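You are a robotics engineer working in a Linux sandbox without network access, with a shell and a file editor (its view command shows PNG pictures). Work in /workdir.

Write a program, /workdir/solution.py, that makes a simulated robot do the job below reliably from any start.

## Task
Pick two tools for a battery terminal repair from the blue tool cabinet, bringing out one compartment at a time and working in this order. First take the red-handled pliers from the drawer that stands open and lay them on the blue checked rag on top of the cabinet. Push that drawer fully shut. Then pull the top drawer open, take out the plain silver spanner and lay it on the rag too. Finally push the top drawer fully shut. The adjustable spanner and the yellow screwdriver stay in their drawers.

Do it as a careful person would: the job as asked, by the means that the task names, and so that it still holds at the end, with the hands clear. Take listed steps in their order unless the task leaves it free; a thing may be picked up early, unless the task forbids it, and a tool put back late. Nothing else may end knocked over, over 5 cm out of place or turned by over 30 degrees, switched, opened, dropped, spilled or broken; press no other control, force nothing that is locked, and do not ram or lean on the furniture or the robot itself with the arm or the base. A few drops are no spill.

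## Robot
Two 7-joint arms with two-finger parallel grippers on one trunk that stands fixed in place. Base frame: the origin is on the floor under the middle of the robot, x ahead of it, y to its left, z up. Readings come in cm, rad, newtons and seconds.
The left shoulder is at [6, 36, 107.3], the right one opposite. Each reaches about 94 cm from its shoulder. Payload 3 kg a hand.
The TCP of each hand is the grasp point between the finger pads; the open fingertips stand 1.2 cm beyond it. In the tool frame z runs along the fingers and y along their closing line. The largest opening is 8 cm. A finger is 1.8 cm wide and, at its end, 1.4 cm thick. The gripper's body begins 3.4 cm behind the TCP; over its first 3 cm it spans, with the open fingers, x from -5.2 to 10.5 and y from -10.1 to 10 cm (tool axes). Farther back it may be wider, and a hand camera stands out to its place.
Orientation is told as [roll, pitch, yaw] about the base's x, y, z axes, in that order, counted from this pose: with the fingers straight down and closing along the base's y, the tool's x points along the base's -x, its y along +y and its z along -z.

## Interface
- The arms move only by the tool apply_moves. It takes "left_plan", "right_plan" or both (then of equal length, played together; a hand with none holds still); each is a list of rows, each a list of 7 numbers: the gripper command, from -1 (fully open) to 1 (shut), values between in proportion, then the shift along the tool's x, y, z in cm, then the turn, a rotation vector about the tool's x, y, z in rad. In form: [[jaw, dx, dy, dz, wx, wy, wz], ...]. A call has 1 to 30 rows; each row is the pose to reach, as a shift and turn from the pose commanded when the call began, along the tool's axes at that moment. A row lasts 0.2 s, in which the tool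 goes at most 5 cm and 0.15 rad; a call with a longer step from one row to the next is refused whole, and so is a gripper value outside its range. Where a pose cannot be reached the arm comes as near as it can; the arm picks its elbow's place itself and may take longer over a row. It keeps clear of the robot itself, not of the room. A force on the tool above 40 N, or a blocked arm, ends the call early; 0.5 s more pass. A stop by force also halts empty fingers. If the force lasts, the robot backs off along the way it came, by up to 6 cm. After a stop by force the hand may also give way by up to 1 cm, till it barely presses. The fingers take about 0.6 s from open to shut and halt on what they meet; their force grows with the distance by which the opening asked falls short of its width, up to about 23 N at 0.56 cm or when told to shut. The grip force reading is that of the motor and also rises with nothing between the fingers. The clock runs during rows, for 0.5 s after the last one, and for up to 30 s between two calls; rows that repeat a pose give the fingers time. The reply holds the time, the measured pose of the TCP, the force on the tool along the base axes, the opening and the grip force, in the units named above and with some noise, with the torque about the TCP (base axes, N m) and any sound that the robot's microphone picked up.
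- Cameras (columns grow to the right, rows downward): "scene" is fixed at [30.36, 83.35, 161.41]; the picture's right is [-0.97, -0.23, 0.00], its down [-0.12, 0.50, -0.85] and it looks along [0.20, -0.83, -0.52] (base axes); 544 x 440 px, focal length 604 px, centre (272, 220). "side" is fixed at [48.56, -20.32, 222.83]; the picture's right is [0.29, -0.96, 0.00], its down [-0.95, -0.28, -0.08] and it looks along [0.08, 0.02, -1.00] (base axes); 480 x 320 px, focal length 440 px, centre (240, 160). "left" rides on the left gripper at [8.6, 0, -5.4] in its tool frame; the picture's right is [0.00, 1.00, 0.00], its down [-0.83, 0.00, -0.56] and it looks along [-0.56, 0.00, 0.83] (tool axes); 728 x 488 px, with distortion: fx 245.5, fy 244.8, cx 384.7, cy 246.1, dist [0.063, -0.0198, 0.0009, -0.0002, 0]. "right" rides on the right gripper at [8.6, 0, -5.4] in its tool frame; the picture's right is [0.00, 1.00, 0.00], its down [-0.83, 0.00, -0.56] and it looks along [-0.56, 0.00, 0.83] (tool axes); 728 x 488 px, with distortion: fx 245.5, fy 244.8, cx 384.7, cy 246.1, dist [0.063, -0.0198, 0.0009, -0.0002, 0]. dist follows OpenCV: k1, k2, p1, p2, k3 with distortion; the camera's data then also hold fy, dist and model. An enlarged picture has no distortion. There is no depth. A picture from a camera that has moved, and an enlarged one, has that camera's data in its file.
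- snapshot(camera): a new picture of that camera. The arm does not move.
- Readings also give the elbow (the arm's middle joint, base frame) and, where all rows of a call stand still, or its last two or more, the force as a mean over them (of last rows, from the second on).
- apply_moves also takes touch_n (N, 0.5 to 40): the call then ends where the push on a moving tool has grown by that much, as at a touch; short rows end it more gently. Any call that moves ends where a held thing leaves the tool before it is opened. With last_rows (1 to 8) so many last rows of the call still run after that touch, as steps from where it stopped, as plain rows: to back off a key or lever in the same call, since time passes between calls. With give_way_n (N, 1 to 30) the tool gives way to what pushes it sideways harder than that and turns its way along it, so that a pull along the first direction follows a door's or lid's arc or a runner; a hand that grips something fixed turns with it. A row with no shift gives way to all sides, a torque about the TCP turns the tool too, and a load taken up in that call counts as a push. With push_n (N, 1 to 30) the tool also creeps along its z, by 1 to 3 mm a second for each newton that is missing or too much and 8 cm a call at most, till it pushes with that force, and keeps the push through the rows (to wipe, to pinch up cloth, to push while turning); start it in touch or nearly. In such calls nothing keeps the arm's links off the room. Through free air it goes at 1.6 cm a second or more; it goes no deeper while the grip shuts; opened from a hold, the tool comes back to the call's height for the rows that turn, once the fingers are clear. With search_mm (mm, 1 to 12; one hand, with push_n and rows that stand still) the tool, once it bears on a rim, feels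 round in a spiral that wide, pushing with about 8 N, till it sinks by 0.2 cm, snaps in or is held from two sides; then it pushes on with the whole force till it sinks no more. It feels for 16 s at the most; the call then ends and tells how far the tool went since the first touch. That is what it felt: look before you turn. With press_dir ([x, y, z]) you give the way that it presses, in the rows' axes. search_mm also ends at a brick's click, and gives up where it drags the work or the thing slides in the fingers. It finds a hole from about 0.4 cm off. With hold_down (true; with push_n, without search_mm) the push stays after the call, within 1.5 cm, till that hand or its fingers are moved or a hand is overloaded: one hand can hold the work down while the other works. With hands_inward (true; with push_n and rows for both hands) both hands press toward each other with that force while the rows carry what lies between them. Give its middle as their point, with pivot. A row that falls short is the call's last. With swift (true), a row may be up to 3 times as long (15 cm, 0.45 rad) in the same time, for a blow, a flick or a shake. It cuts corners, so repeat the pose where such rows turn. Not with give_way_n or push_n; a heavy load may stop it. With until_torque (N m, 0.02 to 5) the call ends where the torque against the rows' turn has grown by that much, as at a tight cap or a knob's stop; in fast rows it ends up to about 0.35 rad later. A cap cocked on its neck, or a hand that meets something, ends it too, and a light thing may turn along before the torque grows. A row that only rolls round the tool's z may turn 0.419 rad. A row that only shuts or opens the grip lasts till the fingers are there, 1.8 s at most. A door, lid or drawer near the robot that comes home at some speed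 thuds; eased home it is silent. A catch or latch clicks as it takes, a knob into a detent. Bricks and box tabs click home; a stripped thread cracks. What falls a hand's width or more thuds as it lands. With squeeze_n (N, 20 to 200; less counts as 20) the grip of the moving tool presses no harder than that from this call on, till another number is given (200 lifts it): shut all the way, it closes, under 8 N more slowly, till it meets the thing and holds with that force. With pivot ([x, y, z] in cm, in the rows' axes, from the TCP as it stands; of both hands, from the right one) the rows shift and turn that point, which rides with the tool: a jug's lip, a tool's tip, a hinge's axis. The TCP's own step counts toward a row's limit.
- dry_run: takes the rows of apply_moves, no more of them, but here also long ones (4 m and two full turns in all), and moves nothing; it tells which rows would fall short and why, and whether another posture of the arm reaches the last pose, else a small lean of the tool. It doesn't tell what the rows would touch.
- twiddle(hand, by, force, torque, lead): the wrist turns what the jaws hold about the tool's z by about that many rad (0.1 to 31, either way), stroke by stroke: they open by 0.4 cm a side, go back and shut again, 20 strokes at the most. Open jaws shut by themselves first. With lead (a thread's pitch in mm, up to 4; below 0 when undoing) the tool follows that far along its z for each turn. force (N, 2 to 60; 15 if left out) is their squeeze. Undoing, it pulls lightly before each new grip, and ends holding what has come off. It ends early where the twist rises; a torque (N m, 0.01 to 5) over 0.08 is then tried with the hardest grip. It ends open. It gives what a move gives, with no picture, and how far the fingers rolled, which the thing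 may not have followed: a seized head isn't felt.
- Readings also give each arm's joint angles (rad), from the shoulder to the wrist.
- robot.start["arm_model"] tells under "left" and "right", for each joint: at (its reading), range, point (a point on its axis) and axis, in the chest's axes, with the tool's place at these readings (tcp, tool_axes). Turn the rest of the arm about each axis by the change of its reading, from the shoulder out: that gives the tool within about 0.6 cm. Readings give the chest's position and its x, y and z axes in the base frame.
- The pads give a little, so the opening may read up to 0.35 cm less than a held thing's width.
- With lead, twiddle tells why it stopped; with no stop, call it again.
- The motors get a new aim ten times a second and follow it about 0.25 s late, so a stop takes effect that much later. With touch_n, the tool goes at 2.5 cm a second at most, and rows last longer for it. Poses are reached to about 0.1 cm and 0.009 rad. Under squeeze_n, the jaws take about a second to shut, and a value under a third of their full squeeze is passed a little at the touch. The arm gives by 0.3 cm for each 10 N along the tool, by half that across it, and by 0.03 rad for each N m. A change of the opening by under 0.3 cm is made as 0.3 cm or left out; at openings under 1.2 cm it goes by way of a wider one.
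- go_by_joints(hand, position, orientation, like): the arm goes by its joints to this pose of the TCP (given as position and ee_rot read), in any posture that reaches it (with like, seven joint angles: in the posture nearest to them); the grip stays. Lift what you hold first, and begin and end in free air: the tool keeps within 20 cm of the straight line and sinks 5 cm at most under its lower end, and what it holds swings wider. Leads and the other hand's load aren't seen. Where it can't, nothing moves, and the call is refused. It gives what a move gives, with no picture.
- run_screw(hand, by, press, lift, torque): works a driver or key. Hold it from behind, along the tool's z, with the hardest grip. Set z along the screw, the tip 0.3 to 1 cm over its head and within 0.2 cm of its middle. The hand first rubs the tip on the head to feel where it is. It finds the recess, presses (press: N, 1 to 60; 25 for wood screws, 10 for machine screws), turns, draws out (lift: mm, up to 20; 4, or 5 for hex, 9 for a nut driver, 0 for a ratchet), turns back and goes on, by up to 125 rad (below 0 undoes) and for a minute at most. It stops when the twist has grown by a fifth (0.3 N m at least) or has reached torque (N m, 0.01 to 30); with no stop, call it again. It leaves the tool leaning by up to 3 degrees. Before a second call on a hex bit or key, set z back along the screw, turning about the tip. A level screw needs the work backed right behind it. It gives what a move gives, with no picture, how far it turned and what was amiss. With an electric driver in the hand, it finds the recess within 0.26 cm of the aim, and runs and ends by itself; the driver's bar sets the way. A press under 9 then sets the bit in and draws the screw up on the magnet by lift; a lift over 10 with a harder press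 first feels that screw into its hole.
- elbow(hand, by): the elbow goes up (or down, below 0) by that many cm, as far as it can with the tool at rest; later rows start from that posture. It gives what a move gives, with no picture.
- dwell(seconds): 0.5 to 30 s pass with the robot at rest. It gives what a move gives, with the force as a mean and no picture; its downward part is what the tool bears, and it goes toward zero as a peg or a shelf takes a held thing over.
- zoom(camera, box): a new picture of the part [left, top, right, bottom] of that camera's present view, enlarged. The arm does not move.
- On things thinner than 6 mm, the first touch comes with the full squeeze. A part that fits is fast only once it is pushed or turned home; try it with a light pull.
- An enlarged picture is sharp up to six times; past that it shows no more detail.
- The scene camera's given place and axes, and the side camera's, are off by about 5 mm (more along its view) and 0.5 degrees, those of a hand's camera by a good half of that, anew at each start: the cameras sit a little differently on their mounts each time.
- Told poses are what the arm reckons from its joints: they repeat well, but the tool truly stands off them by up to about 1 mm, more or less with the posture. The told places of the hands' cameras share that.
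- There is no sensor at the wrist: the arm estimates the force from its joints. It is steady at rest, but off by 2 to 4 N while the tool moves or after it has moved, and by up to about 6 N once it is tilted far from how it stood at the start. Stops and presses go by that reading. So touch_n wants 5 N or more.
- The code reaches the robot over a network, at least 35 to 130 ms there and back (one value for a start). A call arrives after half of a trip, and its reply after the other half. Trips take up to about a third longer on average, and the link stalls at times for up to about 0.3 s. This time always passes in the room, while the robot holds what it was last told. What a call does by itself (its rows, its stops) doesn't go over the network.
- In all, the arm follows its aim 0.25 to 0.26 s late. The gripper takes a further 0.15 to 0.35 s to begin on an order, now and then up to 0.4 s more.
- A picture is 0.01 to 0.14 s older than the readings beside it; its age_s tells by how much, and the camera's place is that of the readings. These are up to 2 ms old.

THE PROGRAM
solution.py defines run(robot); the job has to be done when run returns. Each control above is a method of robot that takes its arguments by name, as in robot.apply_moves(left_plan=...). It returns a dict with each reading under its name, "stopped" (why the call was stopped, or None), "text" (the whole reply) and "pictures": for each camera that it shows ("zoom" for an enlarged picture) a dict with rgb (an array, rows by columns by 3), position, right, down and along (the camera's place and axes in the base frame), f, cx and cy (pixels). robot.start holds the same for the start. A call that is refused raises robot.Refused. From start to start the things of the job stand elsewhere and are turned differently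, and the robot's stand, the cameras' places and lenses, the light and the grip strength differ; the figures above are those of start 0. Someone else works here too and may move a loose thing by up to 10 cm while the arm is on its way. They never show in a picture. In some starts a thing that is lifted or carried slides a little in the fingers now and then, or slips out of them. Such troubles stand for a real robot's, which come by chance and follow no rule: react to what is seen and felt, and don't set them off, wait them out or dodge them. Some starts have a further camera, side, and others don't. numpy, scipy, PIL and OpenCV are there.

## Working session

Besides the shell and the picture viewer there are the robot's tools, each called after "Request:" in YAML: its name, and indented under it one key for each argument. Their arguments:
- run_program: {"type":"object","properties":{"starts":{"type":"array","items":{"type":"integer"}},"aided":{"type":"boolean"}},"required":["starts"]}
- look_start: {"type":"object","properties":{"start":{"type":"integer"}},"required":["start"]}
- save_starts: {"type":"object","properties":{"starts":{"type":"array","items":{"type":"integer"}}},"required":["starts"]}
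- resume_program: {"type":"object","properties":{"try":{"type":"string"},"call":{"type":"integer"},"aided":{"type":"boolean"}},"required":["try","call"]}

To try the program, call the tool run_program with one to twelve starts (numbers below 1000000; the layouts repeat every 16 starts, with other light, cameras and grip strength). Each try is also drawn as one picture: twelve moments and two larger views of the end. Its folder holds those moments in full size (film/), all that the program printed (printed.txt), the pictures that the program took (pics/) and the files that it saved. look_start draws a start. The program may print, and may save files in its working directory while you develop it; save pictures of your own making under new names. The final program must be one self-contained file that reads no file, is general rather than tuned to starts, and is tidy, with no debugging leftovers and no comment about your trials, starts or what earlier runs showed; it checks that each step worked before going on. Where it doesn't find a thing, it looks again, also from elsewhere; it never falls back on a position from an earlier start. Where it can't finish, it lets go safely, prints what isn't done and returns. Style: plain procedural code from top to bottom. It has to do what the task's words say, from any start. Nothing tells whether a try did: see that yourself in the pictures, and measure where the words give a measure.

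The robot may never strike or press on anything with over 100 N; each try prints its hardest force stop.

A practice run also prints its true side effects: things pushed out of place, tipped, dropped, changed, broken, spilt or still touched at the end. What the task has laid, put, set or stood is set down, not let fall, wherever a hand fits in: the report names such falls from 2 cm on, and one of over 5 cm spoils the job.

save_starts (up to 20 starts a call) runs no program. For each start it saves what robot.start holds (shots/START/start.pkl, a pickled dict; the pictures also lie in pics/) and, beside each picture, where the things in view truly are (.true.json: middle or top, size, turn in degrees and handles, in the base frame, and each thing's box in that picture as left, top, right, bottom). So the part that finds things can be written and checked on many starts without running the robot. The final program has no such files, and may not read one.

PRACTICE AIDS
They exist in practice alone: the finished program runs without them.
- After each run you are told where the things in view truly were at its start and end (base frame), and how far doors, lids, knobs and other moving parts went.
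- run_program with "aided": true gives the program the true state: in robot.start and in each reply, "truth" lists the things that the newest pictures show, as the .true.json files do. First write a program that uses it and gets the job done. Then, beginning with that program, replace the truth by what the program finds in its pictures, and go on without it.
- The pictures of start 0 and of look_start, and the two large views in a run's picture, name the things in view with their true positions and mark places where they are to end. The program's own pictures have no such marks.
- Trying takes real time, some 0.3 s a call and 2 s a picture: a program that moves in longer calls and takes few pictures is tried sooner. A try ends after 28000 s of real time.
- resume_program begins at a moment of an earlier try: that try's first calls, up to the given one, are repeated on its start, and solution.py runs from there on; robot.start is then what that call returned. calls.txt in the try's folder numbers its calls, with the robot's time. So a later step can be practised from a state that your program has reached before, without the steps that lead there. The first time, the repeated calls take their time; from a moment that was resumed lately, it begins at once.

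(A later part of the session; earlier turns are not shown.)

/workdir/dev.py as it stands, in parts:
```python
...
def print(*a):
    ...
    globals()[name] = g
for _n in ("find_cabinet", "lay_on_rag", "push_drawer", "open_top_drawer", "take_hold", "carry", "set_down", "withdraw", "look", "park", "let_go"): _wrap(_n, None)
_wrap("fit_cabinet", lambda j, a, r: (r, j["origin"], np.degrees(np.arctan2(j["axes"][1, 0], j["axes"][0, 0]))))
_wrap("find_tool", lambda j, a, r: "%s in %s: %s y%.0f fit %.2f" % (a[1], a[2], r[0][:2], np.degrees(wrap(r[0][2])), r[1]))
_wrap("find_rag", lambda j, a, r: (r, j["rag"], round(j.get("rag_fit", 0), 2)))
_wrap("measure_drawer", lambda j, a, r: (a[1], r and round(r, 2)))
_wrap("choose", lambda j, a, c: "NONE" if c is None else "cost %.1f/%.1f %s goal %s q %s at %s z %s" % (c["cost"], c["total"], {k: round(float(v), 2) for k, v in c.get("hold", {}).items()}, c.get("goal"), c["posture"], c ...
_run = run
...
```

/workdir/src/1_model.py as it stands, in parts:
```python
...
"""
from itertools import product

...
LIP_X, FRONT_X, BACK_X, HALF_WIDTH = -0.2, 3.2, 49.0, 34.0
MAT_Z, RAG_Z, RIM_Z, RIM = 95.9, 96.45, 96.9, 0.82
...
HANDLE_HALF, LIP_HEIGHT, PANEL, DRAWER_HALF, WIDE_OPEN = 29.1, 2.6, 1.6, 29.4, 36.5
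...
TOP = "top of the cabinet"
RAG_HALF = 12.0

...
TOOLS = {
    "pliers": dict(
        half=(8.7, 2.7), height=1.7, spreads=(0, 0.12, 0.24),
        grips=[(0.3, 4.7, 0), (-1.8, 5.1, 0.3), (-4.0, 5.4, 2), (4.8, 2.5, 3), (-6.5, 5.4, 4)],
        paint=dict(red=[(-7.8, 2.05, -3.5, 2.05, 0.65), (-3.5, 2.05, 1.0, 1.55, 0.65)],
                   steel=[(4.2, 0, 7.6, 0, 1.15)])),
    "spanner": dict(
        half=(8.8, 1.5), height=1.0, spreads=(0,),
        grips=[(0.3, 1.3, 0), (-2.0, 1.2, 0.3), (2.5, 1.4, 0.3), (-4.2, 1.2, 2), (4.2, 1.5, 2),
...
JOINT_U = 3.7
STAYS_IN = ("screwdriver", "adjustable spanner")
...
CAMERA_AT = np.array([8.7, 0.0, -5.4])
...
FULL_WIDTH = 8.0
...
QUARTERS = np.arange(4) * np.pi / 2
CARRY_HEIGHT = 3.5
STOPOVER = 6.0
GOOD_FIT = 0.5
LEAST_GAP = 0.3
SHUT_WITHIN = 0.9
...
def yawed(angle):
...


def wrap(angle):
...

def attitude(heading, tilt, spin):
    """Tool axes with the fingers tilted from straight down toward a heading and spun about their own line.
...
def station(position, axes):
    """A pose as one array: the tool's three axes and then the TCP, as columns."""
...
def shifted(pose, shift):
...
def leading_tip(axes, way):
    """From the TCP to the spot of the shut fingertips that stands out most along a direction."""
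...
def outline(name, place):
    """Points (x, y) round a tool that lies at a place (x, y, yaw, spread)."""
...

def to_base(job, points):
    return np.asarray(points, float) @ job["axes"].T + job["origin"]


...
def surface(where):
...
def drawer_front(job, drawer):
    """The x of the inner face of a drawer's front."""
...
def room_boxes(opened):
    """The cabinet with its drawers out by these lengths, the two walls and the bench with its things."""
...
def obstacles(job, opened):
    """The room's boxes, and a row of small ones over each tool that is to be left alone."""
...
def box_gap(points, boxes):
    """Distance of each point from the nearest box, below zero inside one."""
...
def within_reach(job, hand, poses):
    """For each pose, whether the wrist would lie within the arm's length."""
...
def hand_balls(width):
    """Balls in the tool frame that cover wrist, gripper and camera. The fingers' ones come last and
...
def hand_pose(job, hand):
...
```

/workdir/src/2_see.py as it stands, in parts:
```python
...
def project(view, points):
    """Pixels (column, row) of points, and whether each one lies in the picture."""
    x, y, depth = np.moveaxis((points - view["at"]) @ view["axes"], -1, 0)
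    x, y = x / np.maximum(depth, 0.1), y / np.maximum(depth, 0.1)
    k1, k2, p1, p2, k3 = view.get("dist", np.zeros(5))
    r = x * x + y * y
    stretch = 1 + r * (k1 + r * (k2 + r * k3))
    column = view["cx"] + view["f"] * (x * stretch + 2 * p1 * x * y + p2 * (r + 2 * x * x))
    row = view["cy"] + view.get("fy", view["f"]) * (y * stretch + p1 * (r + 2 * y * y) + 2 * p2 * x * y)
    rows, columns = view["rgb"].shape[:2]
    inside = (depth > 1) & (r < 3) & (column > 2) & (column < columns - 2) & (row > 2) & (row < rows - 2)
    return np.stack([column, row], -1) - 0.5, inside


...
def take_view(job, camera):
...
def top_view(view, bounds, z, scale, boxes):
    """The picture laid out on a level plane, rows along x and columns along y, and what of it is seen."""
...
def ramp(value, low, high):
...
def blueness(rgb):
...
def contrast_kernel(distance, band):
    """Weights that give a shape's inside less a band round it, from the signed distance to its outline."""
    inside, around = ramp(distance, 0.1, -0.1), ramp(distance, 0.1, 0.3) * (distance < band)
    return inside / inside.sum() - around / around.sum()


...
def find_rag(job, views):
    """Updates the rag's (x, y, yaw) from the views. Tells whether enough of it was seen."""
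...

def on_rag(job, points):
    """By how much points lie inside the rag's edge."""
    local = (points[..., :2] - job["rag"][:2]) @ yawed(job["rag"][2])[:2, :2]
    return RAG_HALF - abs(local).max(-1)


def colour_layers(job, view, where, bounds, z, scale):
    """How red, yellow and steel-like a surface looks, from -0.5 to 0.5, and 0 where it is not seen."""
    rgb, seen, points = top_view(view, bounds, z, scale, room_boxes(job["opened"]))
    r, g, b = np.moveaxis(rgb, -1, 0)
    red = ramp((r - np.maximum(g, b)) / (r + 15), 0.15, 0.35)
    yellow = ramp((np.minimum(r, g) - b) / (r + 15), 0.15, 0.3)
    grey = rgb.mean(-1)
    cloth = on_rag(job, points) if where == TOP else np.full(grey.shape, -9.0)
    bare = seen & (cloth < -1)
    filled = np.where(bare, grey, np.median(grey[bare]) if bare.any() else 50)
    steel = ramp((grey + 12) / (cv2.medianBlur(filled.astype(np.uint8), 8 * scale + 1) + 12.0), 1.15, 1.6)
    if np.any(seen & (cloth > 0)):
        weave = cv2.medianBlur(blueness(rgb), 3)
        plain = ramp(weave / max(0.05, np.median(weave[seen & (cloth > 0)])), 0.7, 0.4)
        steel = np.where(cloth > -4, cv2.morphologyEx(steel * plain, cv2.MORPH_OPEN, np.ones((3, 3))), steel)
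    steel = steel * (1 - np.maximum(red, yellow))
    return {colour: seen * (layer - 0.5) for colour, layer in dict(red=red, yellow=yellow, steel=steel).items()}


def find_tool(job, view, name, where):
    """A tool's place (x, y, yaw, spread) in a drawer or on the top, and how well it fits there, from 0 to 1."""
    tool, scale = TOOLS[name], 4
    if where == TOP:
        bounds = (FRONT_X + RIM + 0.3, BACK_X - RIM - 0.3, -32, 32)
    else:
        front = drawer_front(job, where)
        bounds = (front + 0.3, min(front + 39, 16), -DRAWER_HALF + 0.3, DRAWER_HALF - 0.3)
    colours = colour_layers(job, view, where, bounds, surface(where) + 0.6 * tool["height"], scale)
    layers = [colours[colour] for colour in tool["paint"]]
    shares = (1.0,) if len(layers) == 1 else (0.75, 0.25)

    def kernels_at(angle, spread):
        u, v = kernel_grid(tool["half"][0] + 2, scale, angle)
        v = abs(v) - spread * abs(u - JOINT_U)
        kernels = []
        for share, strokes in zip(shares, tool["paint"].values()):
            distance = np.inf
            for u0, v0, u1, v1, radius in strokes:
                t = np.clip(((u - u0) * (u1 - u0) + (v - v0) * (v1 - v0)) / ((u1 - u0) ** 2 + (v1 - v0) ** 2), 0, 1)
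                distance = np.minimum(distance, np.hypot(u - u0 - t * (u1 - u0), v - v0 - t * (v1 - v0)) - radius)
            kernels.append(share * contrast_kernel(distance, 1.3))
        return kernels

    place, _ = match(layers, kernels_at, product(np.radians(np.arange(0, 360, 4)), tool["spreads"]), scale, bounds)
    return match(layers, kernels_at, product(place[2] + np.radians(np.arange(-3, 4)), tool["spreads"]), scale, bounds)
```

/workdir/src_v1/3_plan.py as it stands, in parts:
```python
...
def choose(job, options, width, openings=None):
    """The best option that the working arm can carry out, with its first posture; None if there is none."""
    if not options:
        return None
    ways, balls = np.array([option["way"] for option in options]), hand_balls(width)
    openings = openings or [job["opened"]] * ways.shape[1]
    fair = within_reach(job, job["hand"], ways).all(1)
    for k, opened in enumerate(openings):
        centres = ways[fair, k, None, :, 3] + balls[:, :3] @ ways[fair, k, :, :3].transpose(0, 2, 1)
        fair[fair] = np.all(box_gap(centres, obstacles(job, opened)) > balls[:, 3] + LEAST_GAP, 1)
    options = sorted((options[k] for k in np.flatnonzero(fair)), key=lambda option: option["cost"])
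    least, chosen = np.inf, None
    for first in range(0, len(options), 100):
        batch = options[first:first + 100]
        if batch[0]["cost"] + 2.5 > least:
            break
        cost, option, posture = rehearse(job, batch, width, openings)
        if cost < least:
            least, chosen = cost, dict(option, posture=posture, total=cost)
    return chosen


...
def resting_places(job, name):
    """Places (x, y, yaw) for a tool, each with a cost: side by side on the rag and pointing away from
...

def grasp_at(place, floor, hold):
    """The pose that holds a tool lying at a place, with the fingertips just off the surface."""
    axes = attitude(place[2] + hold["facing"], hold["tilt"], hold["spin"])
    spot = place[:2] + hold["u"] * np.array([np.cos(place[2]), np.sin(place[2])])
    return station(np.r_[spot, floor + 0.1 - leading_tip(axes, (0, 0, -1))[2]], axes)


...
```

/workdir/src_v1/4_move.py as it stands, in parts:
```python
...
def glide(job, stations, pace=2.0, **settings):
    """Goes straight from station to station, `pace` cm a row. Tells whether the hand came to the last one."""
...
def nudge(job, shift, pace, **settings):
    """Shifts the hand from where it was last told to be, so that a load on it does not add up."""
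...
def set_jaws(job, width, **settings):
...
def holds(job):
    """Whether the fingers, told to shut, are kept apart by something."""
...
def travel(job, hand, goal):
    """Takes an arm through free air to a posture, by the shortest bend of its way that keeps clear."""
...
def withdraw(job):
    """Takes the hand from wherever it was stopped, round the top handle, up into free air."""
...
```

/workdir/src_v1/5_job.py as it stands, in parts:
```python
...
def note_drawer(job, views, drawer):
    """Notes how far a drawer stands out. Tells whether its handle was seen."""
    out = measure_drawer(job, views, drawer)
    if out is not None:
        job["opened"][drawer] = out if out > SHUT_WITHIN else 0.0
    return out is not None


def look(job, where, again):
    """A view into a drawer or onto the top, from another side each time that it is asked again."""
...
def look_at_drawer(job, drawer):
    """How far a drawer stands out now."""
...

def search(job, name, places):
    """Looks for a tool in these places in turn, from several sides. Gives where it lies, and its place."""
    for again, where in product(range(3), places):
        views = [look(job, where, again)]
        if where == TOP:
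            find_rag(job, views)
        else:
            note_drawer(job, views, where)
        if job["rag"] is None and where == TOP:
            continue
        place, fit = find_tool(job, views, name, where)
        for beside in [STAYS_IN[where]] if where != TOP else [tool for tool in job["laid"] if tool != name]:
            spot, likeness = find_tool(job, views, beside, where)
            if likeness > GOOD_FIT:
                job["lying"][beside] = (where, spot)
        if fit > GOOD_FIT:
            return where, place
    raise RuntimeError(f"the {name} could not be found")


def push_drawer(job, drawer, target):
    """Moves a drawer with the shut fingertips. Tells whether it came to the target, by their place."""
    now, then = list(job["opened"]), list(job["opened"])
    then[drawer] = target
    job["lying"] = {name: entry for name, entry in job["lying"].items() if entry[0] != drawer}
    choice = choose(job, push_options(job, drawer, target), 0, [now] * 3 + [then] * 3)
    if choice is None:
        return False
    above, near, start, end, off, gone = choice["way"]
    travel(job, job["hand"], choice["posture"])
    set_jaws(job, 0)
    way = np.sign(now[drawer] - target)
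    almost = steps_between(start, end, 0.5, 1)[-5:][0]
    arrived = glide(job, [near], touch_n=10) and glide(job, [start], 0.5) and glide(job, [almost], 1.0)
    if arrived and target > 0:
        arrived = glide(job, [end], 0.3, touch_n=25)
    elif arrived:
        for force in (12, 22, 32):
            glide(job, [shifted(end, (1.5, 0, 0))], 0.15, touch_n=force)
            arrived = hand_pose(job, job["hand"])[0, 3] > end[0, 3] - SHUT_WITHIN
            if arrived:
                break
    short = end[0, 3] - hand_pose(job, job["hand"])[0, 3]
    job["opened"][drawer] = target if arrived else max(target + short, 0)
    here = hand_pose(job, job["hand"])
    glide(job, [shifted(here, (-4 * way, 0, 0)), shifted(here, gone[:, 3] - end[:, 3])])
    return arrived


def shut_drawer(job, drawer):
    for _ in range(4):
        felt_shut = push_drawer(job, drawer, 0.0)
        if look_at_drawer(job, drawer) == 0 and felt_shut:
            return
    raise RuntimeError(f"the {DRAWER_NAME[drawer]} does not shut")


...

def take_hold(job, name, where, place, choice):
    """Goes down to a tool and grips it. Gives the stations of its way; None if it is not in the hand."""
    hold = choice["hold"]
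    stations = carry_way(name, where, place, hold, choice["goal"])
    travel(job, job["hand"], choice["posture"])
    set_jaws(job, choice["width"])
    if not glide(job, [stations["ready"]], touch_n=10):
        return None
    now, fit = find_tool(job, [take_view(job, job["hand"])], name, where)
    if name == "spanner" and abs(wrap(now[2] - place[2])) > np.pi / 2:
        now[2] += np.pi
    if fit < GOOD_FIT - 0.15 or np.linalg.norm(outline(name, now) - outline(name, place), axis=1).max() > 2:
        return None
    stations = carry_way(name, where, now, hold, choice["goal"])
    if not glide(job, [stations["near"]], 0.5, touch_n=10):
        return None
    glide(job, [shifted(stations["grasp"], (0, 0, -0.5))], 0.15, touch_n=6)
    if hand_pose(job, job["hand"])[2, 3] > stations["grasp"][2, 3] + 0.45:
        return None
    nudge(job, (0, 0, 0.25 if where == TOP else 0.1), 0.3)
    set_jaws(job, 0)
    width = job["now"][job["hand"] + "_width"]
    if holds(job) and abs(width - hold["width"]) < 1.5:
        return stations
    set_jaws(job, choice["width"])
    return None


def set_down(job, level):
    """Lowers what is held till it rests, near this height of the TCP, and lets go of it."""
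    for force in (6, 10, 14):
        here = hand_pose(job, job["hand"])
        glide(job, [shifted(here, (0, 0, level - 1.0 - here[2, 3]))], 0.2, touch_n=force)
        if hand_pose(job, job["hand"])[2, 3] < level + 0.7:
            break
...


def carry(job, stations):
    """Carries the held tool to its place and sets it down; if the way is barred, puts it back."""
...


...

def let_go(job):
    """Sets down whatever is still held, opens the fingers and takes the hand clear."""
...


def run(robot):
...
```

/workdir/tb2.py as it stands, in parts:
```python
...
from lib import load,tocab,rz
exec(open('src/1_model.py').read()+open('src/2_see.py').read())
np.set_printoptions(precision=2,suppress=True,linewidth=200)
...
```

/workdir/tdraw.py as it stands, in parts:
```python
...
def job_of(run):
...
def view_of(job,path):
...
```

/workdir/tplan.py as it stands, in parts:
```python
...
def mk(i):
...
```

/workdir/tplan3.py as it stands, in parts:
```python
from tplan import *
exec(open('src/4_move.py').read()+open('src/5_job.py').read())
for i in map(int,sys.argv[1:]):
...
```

View /workdir/tmp/m.png

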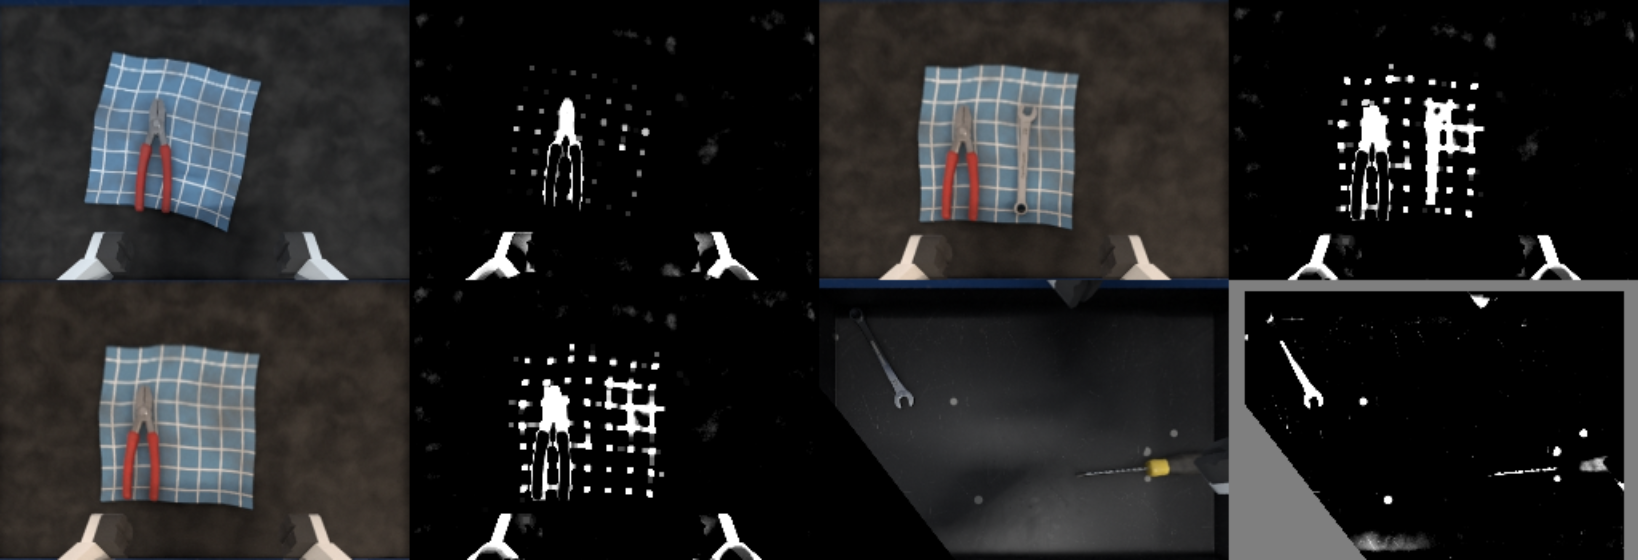

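```bash
cd /workdir && python3 - <<'EOF'
p='src/2_see.py'
s=open(p).read()
a=s.index('def colour_layers'); b=s.index('def find_tool')
s=s[:a]+'''def colour_layers(rgb, seen, cloth):
    """How red, yellow and steel-like a surface looks, from -0.5 to 0.5, and 0 where it is not seen.
    `cloth` tells by how much each cell lies inside the rag, where steel is what is bright but not blue."""
    r, g, b = np.moveaxis(rgb, -1, 0)
    red = ramp((r - np.maximum(g, b)) / (r + 15), 0.15, 0.35)
    yellow = ramp((np.minimum(r, g) - b) / (r + 15), 0.15, 0.3)
    grey, bare = rgb.mean(-1), seen & (cloth < -1)
    ground = cv2.medianBlur(np.where(bare, grey, np.median(grey[bare]) if bare.any() else 50).astype(np.uint8), 33)
    steel = ramp((grey + 6) / (ground + 6.0), 1.15, 1.6)
    if bare.any() and np.any(seen & (cloth > 0)):
        weave = cv2.medianBlur(blueness(rgb), 3)
        weave -= np.median(weave[bare])
        plain = ramp(weave / max(0.05, np.median(weave[seen & (cloth > 0)])), 0.6, 0.3)
        steel = np.where(cloth > -4, cv2.morphologyEx(steel * plain, cv2.MORPH_OPEN, np.ones((3, 3))), steel)
    steel = steel * (1 - np.maximum(red, yellow))
    return {colour: seen * (layer - 0.5) for colour, layer in dict(red=red, yellow=yellow, steel=steel).items()}


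'''+s[b:]
old='''    colours = colour_layers(job, view, where, bounds, surface(where) + 0.6 * tool["height"], scale)
'''
new='''    rgb, seen, points = top_view(view, bounds, surface(where) + 0.6 * tool["height"], scale, room_boxes(job["opened"]))
    for beside, (spot, place) in job["lying"].items():
        if beside != name and spot == where:
            seen &= inside(points, place, TOOLS[beside]["half"]) < 0
    colours = colour_layers(rgb, seen, on_rag(job, points) if where == TOP else np.full(seen.shape, -9))
'''
assert old in s; s=s.replace(old,new)
a=s.index('def on_rag'); b=s.index('def colour_layers')
s=s[:a]+'''def on_rag(job, points):
    return inside(points, job["rag"], RAG_HALF)


'''+s[b:]
s=s.replace('''    inside = (depth > 1) & (r < 3)''','''    shown = (depth > 1) & (r < 3)''').replace("- 0.5, inside","- 0.5, shown")
s=s.replace('''    inside, around = ramp(distance, 0.1, -0.1), ramp(distance, 0.1, 0.3) * (distance < band)
    return inside / inside.sum() - around / around.sum()''','''    within, around = ramp(distance, 0.1, -0.1), ramp(distance, 0.1, 0.3) * (distance < band)
    return within / within.sum() - around / around.sum()''')
open(p,'w').write(s)
p='src/1_model.py'
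s=open(p).read()
s=s.replace('''def to_base(job''','''def inside(points, place, half):
    """By how much points lie inside a rectangle of these half sides at a place (x, y, yaw)."""
    return np.min(half - abs((points[..., :2] - place[:2]) @ yawed(place[2])[:2, :2]), -1)


def to_base(job''')
open(p,'w').write(s)
EOF
cat > ttool.py <<'EOF'
from tdraw import *
import time
def show(run,n,hand,names,where,opened,rag=(24.9,-4.2,0.05)):
    job=J.setdefault(run,None) or job_of(run); J[run]=job
    job['opened']=list(opened); job['rag']=np.array(rag); v=view_of(job,f'{run}/pics/{n:03d}_{hand}.png'); job['lying']={}
    tool=np.array([v['down']*0,v['down']*0,v['down']*0]); 
    ax=v['axes']@np.array([[0,1,0],[-.83,0,-.56],[-.56,0,.83]]); tcp=v['at']-ax@CAMERA_AT
    b=np.r_[hand_balls(8),[(0,s*4.7,.3,1.2) for s in(-1,1)]]; b[:,:3]=tcp+b[:,:3]@ax.T; v['balls']=b[np.linalg.norm(b[:,:3]-v['at'],axis=1)>b[:,3]+2.8]
    if where==TOP: find_rag(job,[v])
    o=[run[-7:],n,where if where!=TOP else 'TOP']
    for name in names:
        pl,fit=find_tool(job,v,name,where); o+=['|',name[:5],pl[:2],round(np.degrees(wrap(pl[2]))),pl[3],'fit %.2f'%fit]
        if fit>.35: job['lying'][name]=(where,pl)
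    print(*o)
J={}
if __name__=='__main__':
  for n in (6,16,26,36,46): show('runs/006_start14',n,'left',['adjustable spanner','pliers','spanner'],1,(0,30))
  for n in (31,41): show('runs/006_start14',n,'left',['pliers','spanner'],TOP,(0,30))
  for n in (105,116): show('runs/006_start15',n,'right',['screwdriver','spanner','pliers'],0,(36.5,0))
  for r,n,o in ((15,111,(36.5,0)),(13,132,(36.5,0)),(13,63,(0,36.5))): show(f'runs/006_start{r}',n,'right',['pliers','spanner'],TOP,o)
  for n in (105,112): show('runs/006_start13',n,'right',['screwdriver','spanner'],0,(36.5,0))
EOF
python3 ttool.py
```

```text
start14 6 1 | adjus [ -8.4 -14.1] -87 0.0 fit 0.81 | plier [-18.15   7.15] 59 0.0 fit 0.92 | spann [-23.15   2.9 ] 87 0.0 fit 0.44
start14 16 1 | adjus [ -7.9 -12.6] -88 0.0 fit 0.45 | plier [-17.65   7.4 ] 59 0.0 fit 0.92 | spann [-16.65   5.4 ] -120 0.0 fit 0.25
start14 26 1 | adjus [ -7.9  -14.35] -87 0.0 fit 0.80 | plier [-12.15   6.9 ] 88 0.24 fit 0.82 | spann [-10.4   6.9] 89 0.0 fit 0.25
start14 36 1 | adjus [-16.4    7.15] 49 0.0 fit 0.28 | plier [-11.9    7.15] 87 0.24 fit 0.84 | spann [ -3.9 -10.6] 129 0.0 fit 0.30
start14 46 1 | adjus [ -8.15 -13.85] -87 0.0 fit 0.84 | plier [-12.4    7.15] 89 0.24 fit 0.83 | spann [-22.65  -4.1 ] 88 0.0 fit 0.35
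start14 31 TOP | plier [ 8.32 17.75] 134 0.0 fit 0.14 | spann [ 9.82 18.5 ] 146 0.0 fit 0.20
start14 41 TOP | plier [26.57 -8.75] 71 0.24 fit 0.13 | spann [ 29.07 -16.25] -95 0.0 fit 0.20
start15 105 0 | screw [-17.15  18.9 ] -96 0.0 fit 0.57 | spann [ -0.15 -22.6 ] 148 0.0 fit 0.40 | plier [  0.1  -21.35] 159 0.12 fit 0.16
start15 116 0 | screw [-17.15  18.65] -96 0.0 fit 0.46 | spann [  0.1  -22.35] 152 0.0 fit 0.52 | plier [  4.6  -27.35] -16 0.24 fit 0.16
start15 111 TOP | plier [23.07 -7.75] 3 0.0 fit 0.91 | spann [24.07 -9.75] 9 0.0 fit 0.26
start13 132 TOP | plier [22.32 -9.75] 2 0.0 fit 0.88 | spann [22.82 -0.25] 4 0.0 fit 0.79
start13 63 TOP | plier [22.32 -9.75] 2 0.0 fit 0.87 | spann [22.32 -7.75] -178 0.0 fit 0.25
start13 105 0 | screw [-3.4 14.4] -96 0.0 fit 0.53 | spann [-15.15 -20.6 ] -63 0.0 fit 0.84
start13 112 0 | screw [-16.9  -16.85] -62 0.0 fit 0.25 | spann [-14.9 -20.6] -63 0.0 fit 0.85
```

```bash
cd /workdir && python3 - <<'EOF'
def sub(path, old, new):
    s=open(path).read(); assert s.count(old)==1, (path, old, s.count(old)); open(path,'w').write(s.replace(old,new))
sub('src/2_see.py','''    rgb, seen, points = top_view(view, bounds, surface(where) + 0.6 * tool["height"], scale, room_boxes(job["opened"]))
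''','''    walls = room_boxes(job["opened"]) + (-0.6, 0.6, -0.6, 0.6, 0, 0)
    rgb, seen, points = top_view(view, bounds, surface(where) + 0.6 * tool["height"], scale, walls)
''')
sub('src/1_model.py','GOOD_FIT = 0.5','GOOD_FIT = 0.35')
sub('src/1_model.py','from itertools import product','from functools import partial\nfrom itertools import product')
sub('src/1_model.py','CARRY_HEIGHT = 3.5','LEANS = [(tilt, 0) for tilt in (0, 0.18, 0.33)] + [(tilt, np.pi) for tilt in (0, 0.2, 0.35, 0.47, 0.58)]\nCARRY_HEIGHT = 3.5')
p='src/3_plan.py'
s=open(p).read()
a=s.index('def grasp_at')
s=s[:a]+'''def grips_at(name, place):
    """The grips (u, width, doubt) at which the tool, spread as it is, fits between the open fingers."""
    return [grip for grip in TOOLS[name]["grips"] if grip[1] + 2 * place[3] * abs(grip[0] - JOINT_U) < FULL_WIDTH - 1.2]


def grasp_at(place, floor, hold):
    """The pose of a hold on a tool that lies at a place, with the fingertips just off the surface."""
    axes = attitude(place[2] + hold["facing"], hold["tilt"], hold["spin"])
    spot = place[:2] + yawed(place[2])[:2, :2] @ (hold["u"], hold["v"])
    return station(np.r_[spot, floor + 0.1 - leading_tip(axes, (0, 0, -1))[2]], axes)


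def way_down(where, grasp):
    """The stations of the hand's way down to a tool, round the edge over its drawer, by their names."""
    balls = hand_balls(FULL_WIDTH)
    near = shifted(grasp, (0, 0, 2.3))
    ready = shifted(near, -6 * grasp[:, 2])
    ready[0, 3] = min(ready[0, 3], EDGE_X[where] - 2 - np.max(balls[:, :3] @ grasp[0, :3] + balls[:, 3]))
    return dict(entry=shifted(ready, (0, 0, max(RAG_Z - 3.5 - surface(where), 1))), ready=ready, near=near, grasp=grasp)


def carry_way(name, where, hold, goal, place):
    """The stations of a pick, a carry round the edge over the drawer and a set-down."""
    grasp, laid = grasp_at(place, surface(where), hold), grasp_at(goal - (0, 0, hold["facing"]), RAG_Z, hold)
    way, over = way_down(where, grasp), shifted(laid, (0, 0, CARRY_HEIGHT))
    balls = hand_balls(FULL_WIDTH)
    lead = max(np.max(balls[:, :3] @ grasp[0, :3] + balls[:, 3]) + grasp[0, 3], outline(name, place)[:, 0].max())
    back, rise = min(EDGE_X[where] - 2 - lead, 0), over[2, 3] - grasp[2, 3]
    high = shifted(grasp, (back, 0, rise))
    return dict(way, lifted=way["near"], clear=shifted(grasp, (back, 0, min(rise, 5))), high=high,
                turned=station(high[:, 3], laid[:, :3]), over=over, laid=laid, off=over,
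                gone=shifted(over, -6 * laid[:, 2]))


def carry_options(job, name, where, place):
    """Ways to bring a tool to the rag, or to a stopover, with the hand leaning the same at both ends."""
    goals, options = resting_places(job, name), []
    room_behind = np.inf if where == TOP else outline(name, place)[:, 0].min() - drawer_front(job, where)
    for (u, width, doubt), facing, (tilt, spin) in product(grips_at(name, place), (0, np.pi), LEANS):
        hold = dict(u=u, v=0, width=width, doubt=doubt, facing=facing, tilt=tilt, spin=spin)
        reached = [(cost, goal) for cost, goal in goals if within_reach(
            job, job["hand"], grasp_at(goal - (0, 0, facing), RAG_Z + CARRY_HEIGHT + 1, hold))]
        tried = [entry for entry in reached if entry[0] < STOPOVER][:8:2]
        for cost, goal in tried + [entry for entry in reached if entry[0] >= STOPOVER][:2]:
            plan = partial(carry_way, name, where, hold, goal)
            way = plan(place)
            if way["grasp"][0, 3] - way["clear"][0, 3] < max(room_behind - 0.5, 0.1):
                options.append(dict(cost=cost + doubt + 1.5 * tilt, hold=hold, plan=plan, way=list(way.values())))
    return options


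def slide_way(where, hold, shift, place):
    way = way_down(where, grasp_at(place, surface(where), hold))
    moved = shifted(way["grasp"], (*shift, 0))
    return dict(way, moved=moved, off=shifted(moved, (0, 0, 3.5)))


def cramping(job, name, where, start, shift):
    """The room that a hand lacks round a tool once that is shifted along its drawer's floor; inf if the
    tool would run into something on its way."""
    boxes = obstacles(job, job["opened"])
    path = outline(name, start) + np.linspace((0, 0), shift, 4)[:, None]
    gaps = box_gap(np.insert(path, 2, surface(where) + 1.5, -1), boxes).min(1)
    x, y = start[:2] + shift
    room = [x - drawer_front(job, where), EDGE_X[where] - x, DRAWER_HALF - abs(y)]
    room += [6 - inside(np.array([x, y]), place, TOOLS[beside]["half"])
             for beside, (spot, place) in job["lying"].items() if spot == where]
    return np.maximum(14 - np.array(room), 0).sum() if gaps.min() > min(gaps[0], 0.6) - 0.1 else np.inf


def slide_options(job, name, where, place):
    """Ways to slide a tool that lies too near a wall into the open: pinched wherever the fingers get at
    it, also off their middle, or raked sideways by both open fingers."""
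    normal, moves = yawed(place[2])[:2, 1], []
    for (u, width, doubt), side in product(grips_at(name, place), (0, -1, 1)):
        v = side * max((FULL_WIDTH - width) / 2 - place[3] * abs(u - JOINT_U) - 0.8, 0)
        ends = [(cramping(job, name, where, place, v * normal + shift) + 0.05 * np.hypot(*shift), shift)
                for shift in product((-10, -6, -3, 0, 3, 6), (-10, -6, -3, 0, 3, 6, 10))]
        moves += [(dict(u=u, v=v, width=width), 0, shift, lack + 0.2 * doubt + 0.5 * abs(v))
                  for lack, shift in sorted(ends)[:6:2]]
    for u, side, stroke in product((0, -2, 2, -4, 4), (-1, 1), (3, 6, 9)):
        v = side * (TOOLS[name]["half"][1] + 1.2 + 8 * place[3])
        lack = cramping(job, name, where, place, -side * stroke * normal)
        moves.append((dict(u=u, v=v, width=0), np.pi / 2, -side * (stroke + 1) * normal, lack + 1 + 0.3 * abs(u)))
    options, now = [], cramping(job, name, where, place, np.zeros(2))
    for (hold, across, shift, cost), facing, (tilt, spin) in product(moves, (0, np.pi), LEANS):
        if cost < now:
            hold = dict(hold, facing=facing + across, tilt=tilt, spin=spin)
            plan = partial(slide_way, where, hold, shift)
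            options.append(dict(cost=cost + 1.5 * tilt, hold=hold, plan=plan, way=list(plan(place).values())))
    return options
'''
open(p,'w').write(s)
sub('src/1_model.py','RAG_HALF = 12.0','EDGE_X = {0: FRONT_X, 1: LIP_X, TOP: np.inf}\nRAG_HALF = 12.0')
EOF
cat tplan.py
```

```text
import sys,time
from lib import load,tocab,rz
exec(''.join(open(f'src/{n}.py').read() for n in ['1_model','2_see','3_plan']))
np.set_printoptions(precision=2,suppress=True,linewidth=200)
def mk(i):
    s,T,c=load(i);s=dict(s)
    job=dict(now=s,model=s['arm_model'],chest=np.array(s['chest position']),opened=[0,30.],mount={},dice=np.random.default_rng(0),rag=np.array([24.9,-4.2,.05]),lying={})
    set_frame(job,c);job['hand']='left' if i%16==14 else 'right'
    s[other(job['hand'])+'_joint angles']=[0,-.6,0,2.2,0,1.55,0]
    P=T['pliers'];a=np.radians(P['yaw']);tp=to_cabinet(job,np.array(P['centre'])+rz(a)@[0,.73,0])
    return job,np.r_[tp[:2],a-c[2]]
def desc(c):
    if c is None: return 'NONE'
    return 'cost %.1f/%.1f %s goal %s q %s'%(c['cost'],c['total'],{k:round(float(v),2) for k,v in c.get('hold',{}).items()},c.get('goal'),c['posture'])
if __name__=='__main__':
  for i in map(int,sys.argv[1:]):
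    job,pl=mk(i);job['lying']={'adjustable spanner':(1,np.array([-8.2,-14,4.76]))}
    t=time.time();o=carry_options(job,'pliers',1,pl);t1=time.time();c=choose(job,o,7.5)
    print(i,job['origin'][:2],pl,len(o),desc(c),'%.1f %.1fs'%(t1-t,time.time()-t1),flush=True)
```

```bash
cd /workdir && python3 - <<'EOF'
def sub(path, old, new):
    s=open(path).read(); assert s.count(old)==1, (path, old, s.count(old)); open(path,'w').write(s.replace(old,new))
p='src/5_job.py'
sub(p,'out if out > SHUT_WITHIN else 0.0','out if out > 1.5 else 0.0')
s=open(p).read()
a=s.index('def search'); b=s.index('def push_drawer')
s=s[:a]+'''def search(job, name, places):
    """Looks for a tool in these places in turn, from several sides. Gives where it lies, and its place."""
    for again, where in product(range(3), places):
        view = look(job, where, again)
        if where == TOP:
            find_rag(job, [view])
        else:
            note_drawer(job, [view], where)
        for beside in [STAYS_IN[where]] if where != TOP else [tool for tool in job["laid"] if tool != name]:
            place, fit = find_tool(job, view, beside, where)
            if fit > GOOD_FIT:
                job["lying"][beside] = (where, place)
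        place, fit = find_tool(job, view, name, where)
        if fit > GOOD_FIT:
            return where, place
    raise RuntimeError(f"the {name} could not be found")


'''+s[b:]
a=s.index('def take_hold'); b=s.index('def set_down')
s=s[:a]+'''def reach_down(job, name, where, place, choice):
    """Brings the open fingers down beside a tool, and looks twice on the way whether it still lies there.
    Gives the stations of the way; None if the tool has moved or the fingers have landed on something."""
    travel(job, job["hand"], choice["posture"])
    set_jaws(job, choice["opening"])
    for key, pace in (("ready", 2.0), ("near", 0.5)):
        if not glide(job, [choice["plan"](place)[key]], pace, touch_n=10):
            return None
        now, fit = find_tool(job, take_view(job, job["hand"]), name, where)
        if name == "spanner" and abs(wrap(now[2] - place[2])) > np.pi / 2:
            now[2] += np.pi
        if fit < GOOD_FIT:
            return None
        if np.linalg.norm(outline(name, now) - outline(name, place), axis=1).max() > 2.2:
            job["sighted"] = (where, now)
            return None
        place = now if key == "ready" else place
    way = choice["plan"](place)
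    glide(job, [shifted(way["grasp"], (0, 0, -0.5))], 0.15, touch_n=6)
    if hand_pose(job, job["hand"])[2, 3] > way["grasp"][2, 3] + 0.45:
        return None
    nudge(job, (0, 0, 0.25 if where == TOP else 0.1), 0.3)
    return way


def slide(job, way, hold):
    """Slides the tool at the fingers along its drawer's floor, pinched if the hold has a width."""
    if hold["width"]:
        set_jaws(job, 0)
        nudge(job, (0, 0, 0.2), 0.3)
    nudge(job, way["moved"][:, 3] - way["grasp"][:, 3], 0.5, touch_n=12)
    set_jaws(job, FULL_WIDTH)
    nudge(job, (0, 0, 3.5), 1.0)


'''+s[b:]
a=s.index('def carry(job'); b=s.index('def let_go')
s=s[:a]+'''def carry(job, way, hold):
    """Grips the tool at the fingers, carries it to its place and sets it down; if the way is barred,
    puts it back. Tells whether it got there."""
    set_jaws(job, 0)
    if abs(job["now"][job["hand"] + "_width"] - hold["width"]) > 1.0:
        set_jaws(job, min(hold["width"] + 3, FULL_WIDTH))
        return False
    route = [way[key] for key in ("lifted", "clear", "high", "turned", "over")]
    for k, target in enumerate(route):
        if not glide(job, [target], 1.5 if k else 0.6) or not holds(job):
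            set_jaws(job, 0)
            if holds(job):
                glide(job, route[:max(k, 1)][::-1], 1.0)
                set_down(job, way["grasp"][2, 3])
            return False
    set_down(job, way["laid"][2, 3])
    return glide(job, [way["off"], way["gone"]], 1.0)


def lay_on_rag(job, name, places):
    """Brings a tool from where it is found onto the rag, till it is seen to lie there. A tool that
    cannot be taken near its balance point is first given room: the drawer is widened, or the tool slid."""
    for _ in range(14):
        where, place = job.pop("sighted", None) or search(job, name, places)
        job["lying"].pop(name, None)
        if where == TOP and on_rag(job, outline(name, place)).min() > -2:
            job["lying"][name] = (TOP, place)
            return
        choice = choose(job, carry_options(job, name, where, place), TOOLS[name]["opening"])
        if where != TOP and (choice is None or choice["hold"]["doubt"] > 1):
            if place[0] > -12 and job["opened"][where] < WIDE_OPEN - 2 and push_drawer(job, where, WIDE_OPEN):
                continue
            choice = choose(job, slide_options(job, name, where, place), FULL_WIDTH) or choice
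        if choice is None:
            continue
        way = reach_down(job, name, where, place, choice)
        if way is not None and "moved" in way:
            slide(job, way, choice["hold"])
        elif way is not None and carry(job, way, choice["hold"]):
            places = sorted(places, key=lambda spot: spot != TOP)
            continue
        withdraw(job)
    raise RuntimeError(f"the {name} could not be laid on the rag")


'''+s[b:]
open(p,'w').write(s)
sub(p,'''        for force in (12, 22, 32):
            glide(job, [shifted(end, (1.5, 0, 0))], 0.15, touch_n=force)
            arrived = hand_pose(job, job["hand"])[0, 3] > end[0, 3] - SHUT_WITHIN
            if arrived:
                break''','''        clicked = False
        for force in (12, 22, 32):
            glide(job, [shifted(end, (1.5, 0, 0))], 0.15, touch_n=force)
            arrived = hand_pose(job, job["hand"])[0, 3] > end[0, 3] - SHUT_WITHIN
            clicked = clicked or "click" in job["now"]["text"]
            if arrived and clicked:
                break''')
sub(p,'''        felt_shut = push_drawer(job, drawer, 0.0)
        if look_at_drawer(job, drawer) == 0 and felt_shut:''','''        if push_drawer(job, drawer, 0.0) and look_at_drawer(job, drawer) == 0:''')
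sub('src/3_plan.py','dict(option, posture=posture, total=cost)','dict(option, posture=posture, opening=width, total=cost)')
sub('src/1_model.py','height=1.7, spreads','height=1.7, opening=8.0, spreads')
sub('src/1_model.py','height=1.0, spreads','height=1.0, opening=5.0, spreads')
sub('dev.py','"take_hold", "carry",','"reach_down", "slide", "carry",')
sub('dev.py','%s y%.0f fit %.2f" % (a[1], a[2], r[0][:2], np.degrees(wrap(r[0][2])), r[1])','%s y%.0f s%.2f fit %.2f" % (a[1], a[2], r[0][:2], np.degrees(wrap(r[0][2])), r[0][3], r[1])')
sub('dev.py','(r, j["rag"], round(j.get("rag_fit", 0), 2))','(r, j["rag"])')
sub('dev.py','c.get("goal"), c["posture"]','c["plan"].args[-1] if "plan" in c else "", c["posture"]')
sub('tplan.py',"c.get('goal'),c['posture'])","c['plan'].args[-1] if 'plan' in c else '',c['posture'])")
sub('tplan.py',"a-c[2]]","a-c[2],0]")
EOF
cat > tgame.py <<'EOF'
from tplan import *
def short(c):
    h=c['hold']; k='carry' if 'doubt' in h else 'pinch' if h['width'] else 'rake'
    return '%s(u%.0f v%.0f t%.1f%s c%.1f/%.1f%s)'%(k,h['u'],h['v'],h['tilt'],'L' if h['spin'] else '',c['cost'],c['total'],'' if k=='carry' else ' '+str(c['plan'].args[-1]))
def game(job,name,where,place):
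    log=[]; place=np.array(place,float)
    for _ in range(4):
        choice=choose(job,carry_options(job,name,where,place),TOOLS[name]['opening'])
        if choice is None or choice['hold']['doubt']>1:
            if place[0]>-12 and job['opened'][where]<WIDE_OPEN-2:
                d=WIDE_OPEN-job['opened'][where]; job['opened'][where]=WIDE_OPEN; place[0]-=d; log.append('widen')
                job['lying']={k:(w,p-(d,0,0)) if w==where else (w,p) for k,(w,p) in job['lying'].items()}; continue
            choice=choose(job,slide_options(job,name,where,place),FULL_WIDTH) or choice
        if choice is None: return False,log+['NONE']
        log.append(short(choice)); h=choice['hold']
        if 'doubt' in h: return True,log
        n=yawed(place[2])[:2,1]; sh=np.array(choice['plan'].args[-1],float)
        place[:2]+= sh+h['v']*n if h['width'] else sh*(1-1/np.linalg.norm(sh))
        if h['width']: place[3]=0
    return False,log
def setup(i,name):
    job,pl=mk(i)
    if name=='pliers': job['lying']={'adjustable spanner':(1,np.array([-8.2,-14,4.76]))}; return job,1,pl
    job['opened']=[36.5,0]; job['lying']={'screwdriver':(0,np.array([-12,16,-1.66])),'pliers':(TOP,np.array([22.3,-9.7 ,.05]))}
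    return job,0,None
if __name__=='__main__':
    mode=sys.argv[1]
    if mode=='known':
        for i,pl in ((4,(-9.6,-22.2,-2.91,0)),(15,(0,-22.4,2.635,0)),(13,(-14.8,-20.6,-1.1,0))):
            job,w,_=setup(i,'spanner'); t=time.time(); print(i,*game(job,'spanner',w,pl),'%.0fs'%(time.time()-t),flush=True)
        for i in range(16):
            job,w,pl=setup(i,'pliers'); t=time.time(); print(i,pl,*game(job,'pliers',w,pl),'%.0fs'%(time.time()-t),flush=True)
    else:
        rng=np.random.default_rng(int(sys.argv[2])); bad=0
        for k in range(int(sys.argv[3])):
            i=rng.integers(16); job,w,_=setup(i,mode); f=drawer_front(job,w)
            while True:
                pl=np.array([rng.uniform(f+3,f+33),rng.uniform(-26,26),rng.uniform(-3.14,3.14),0]); o=outline(mode,pl)
                ok=o[:,0].min()>f+1.5 and o[:,0].max()<f+39.5 and abs(o[:,1]).max()<DRAWER_HALF-1.5
                if ok and all(inside(o,p,TOOLS[n]['half']).max()<-2 for n,(ww,p) in job['lying'].items() if ww==w): break
            t=time.time(); r=game(job,mode,w,pl); bad+=not r[0]
            print(i,pl[:2],round(np.degrees(pl[2])),*r,'%.0fs'%(time.time()-t),flush=True)
        print('bad',bad)
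EOF
python3 tgame.py known
```

```text
4 True ['rake(u0 v3 t0.3L c1.5/2.1 [-2.3   9.73])', 'carry(u-2 v0 t0.5L c1.7/6.1)'] 3s
15 True ['pinch(u7 v0 t0.0 c2.5/3.3 (-10, 10))', 'carry(u2 v0 t0.2 c0.6/2.1)'] 3s
13 True ['carry(u-2 v0 t0.6L c1.7/4.1)'] 1s
0 [-6.97 11.12  2.76  0.  ] True ['carry(u-2 v0 t0.2 c0.6/2.1)'] 2s
1 [-4.38 14.28 -2.36  0.  ] True ['carry(u0 v0 t0.5L c1.2/4.5)'] 1s
2 [-13.71  22.47   2.37   0.  ] True ['carry(u-2 v0 t0.3 c0.8/3.6)'] 2s
3 [-4.35  6.24 -0.51  0.  ] True ['carry(u-2 v0 t0.6L c1.2/3.1)'] 1s
4 [-18.34   4.51  -1.13   0.  ] True ['pinch(u5 v2 t0.0L c4.7/5.7 (3, 0))', 'carry(u0 v0 t0.6L c1.3/4.8)'] 2s
5 [-1.1   7.61 -1.27  0.  ] True ['widen', 'carry(u-2 v0 t0.6L c1.2/3.4)'] 1s
6 [-11.99  18.34   0.73   0.  ] True ['carry(u0 v0 t0.3 c0.5/2.0)'] 1s
7 [ 0.94 11.59 -0.84  0.  ] True ['widen', 'carry(u-2 v0 t0.6L c1.2/2.9)'] 2s
8 [-7.   14.5  -0.28  0.  ] True ['carry(u0 v0 t0.2 c0.5/1.9)'] 2s
9 [-18.61  13.1    2.15   0.  ] True ['pinch(u-6 v-0 t0.0 c5.3/5.9 (3, -3))', 'carry(u0 v0 t0.2 c0.3/2.1)'] 4s
10 [-12.26  16.68   2.02   0.  ] True ['carry(u0 v0 t0.6L c1.3/3.2)'] 1s
11 [-6.46 15.47  2.62  0.  ] True ['carry(u0 v0 t0.2 c0.5/1.9)'] 2s
12 [-2.79  5.21  0.26  0.  ] True ['carry(u-2 v0 t0.2 c0.6/2.4)'] 1s
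13 [ 2.07 21.69  0.63  0.  ] True ['widen', 'carry(u-2 v0 t0.6L c1.2/3.4)'] 1s
14 [-17.88   7.31   1.03   0.  ] True ['pinch(u5 v-2 t0.0L c4.7/5.8 (3, 0))', 'carry(u0 v0 t0.0 c0.0/1.7)'] 3s
15 [-0.33 20.33 -0.52  0.  ] True ['widen', 'pinch(u5 v-2 t0.3 c2.9/5.5 (-10, -10))', 'carry(u0 v0 t0.2 c0.3/2.0)'] 3s
```

```bash
cd /workdir && export OMP_NUM_THREADS=1 OPENBLAS_NUM_THREADS=1; (python3 tgame.py spanner 1 150 > tmp/g1.txt &  python3 tgame.py pliers 2 150 > tmp/g2.txt; wait); grep -c True tmp/g1.txt tmp/g2.txt; grep False tmp/g1.txt | cut -c1-220; echo; grep False tmp/g2.txt | cut -c1-220
```

```text
tmp/g1.txt:133
tmp/g2.txt:110
12 [-4.11  9.53] 103 False ['NONE'] 1s
14 [-2.13  8.34] -92 False ['NONE'] 1s
13 [  1.18 -13.35] -87 False ['NONE'] 1s
2 [ 0.25 -5.11] -74 False ['NONE'] 1s
9 [0.54 6.51] 70 False ['NONE'] 1s
4 [ 0.2  13.18] -58 False ['NONE'] 1s
0 [-1.24  8.86] 69 False ['NONE'] 1s
4 [0.15 7.6 ] -80 False ['NONE'] 1s
0 [-1.95 -4.2 ] -85 False ['NONE'] 1s
8 [ 0.73 12.07] 119 False ['NONE'] 1s
13 [ 0.64 -6.88] -89 False ['NONE'] 1s
0 [-3.21 11.01] -108 False ['NONE'] 1s
5 [-0.88 18.71] -70 False ['NONE'] 1s
5 [ 0.57 16.71] 118 False ['NONE'] 1s
13 [ 0.12 -5.54] 91 False ['NONE'] 1s
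3 [-0.09  8.71] -70 False ['NONE'] 1s
10 [-1.41  6.07] -110 False ['NONE'] 1s

7 [ 7.26 -2.81] -65 False ['widen', 'NONE'] 1s
15 [4.28 3.09] 77 False ['widen', 'NONE'] 1s
10 [  6.12 -13.28] 51 False ['widen', 'NONE'] 1s
11 [  4.54 -13.45] -125 False ['widen', 'NONE'] 1s
15 [  6.49 -17.15] -125 False ['widen', 'NONE'] 1s
4 [ 2.49 -2.23] -80 False ['widen', 'NONE'] 1s
3 [-19.02  -1.95] -95 False ['NONE'] 1s
4 [ 5.33 16.47] -56 False ['widen', 'NONE'] 1s
8 [3.22 8.27] -100 False ['widen', 'NONE'] 1s
11 [  4.04 -15.5 ] 109 False ['widen', 'NONE'] 1s
4 [  5.01 -13.7 ] -118 False ['widen', 'NONE'] 1s
13 [  7.8  -10.03] 85 False ['widen', 'NONE'] 1s
10 [7.71 3.28] -109 False ['widen', 'NONE'] 1s
8 [-20.62  -8.84] 88 False ['NONE'] 1s
15 [ 2.67 -6.64] -86 False ['widen', 'NONE'] 1s
0 [  3.01 -17.17] 91 False ['widen', 'NONE'] 1s
12 [ 2.07 -6.69] -108 False ['widen', 'NONE'] 1s
4 [ 2.15 -9.3 ] -76 False ['widen', 'NONE'] 1s
13 [-18.83 -18.13] -104 False ['NONE'] 1s
1 [  0.55 -11.33] 99 False ['widen', 'NONE'] 1s
4 [  6.66 -16.35] -93 False ['widen', 'NONE'] 1s
11 [ 7.69 12.63] -62 False ['widen', 'NONE'] 1s
9 [-18.63 -11.71] 96 False ['NONE'] 1s
10 [ 5.6  -3.65] -108 False ['widen', 'NONE'] 1s
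8 [ 4.28 -5.01] -94 False ['widen', 'NONE'] 1s
15 [  3.76 -15.97] 118 False ['widen', 'NONE'] 1s
15 [ 3.26 21.8 ] -179 False ['widen', 'NONE'] 1s
9 [  3.87 -14.2 ] -89 False ['widen', 'NONE'] 1s
6 [  2.54 -11.23] 85 False ['widen', 'NONE'] 1s
14 [5.98 0.47] 98 False ['widen', 'NONE'] 1s
15 [ 5.53 -2.34] -113 False ['widen', 'NONE'] 1s
4 [  5.96 -16.13] 113 False ['widen', 'NONE'] 1s
4 [ 6.34 13.54] -122 False ['widen', 'NONE'] 1s
10 [ 6.04 11.94] 78 False ['widen', 'NONE'] 1s
9 [  7.76 -18.83] -90 False ['widen', 'NONE'] 1s
9 [-16.97  -5.7 ] -96 False ['NONE'] 1s
15 [  3.65 -16.78] -86 False ['widen', 'NONE'] 1s
7 [  7.24 -10.14] 122 False ['widen', 'NONE'] 1s
14 [ 4.42 12.68] -62 False ['widen', 'NONE'] 1s
12 [ 5.46 -5.96] 83 False ['widen', 'NONE'] 1s
```

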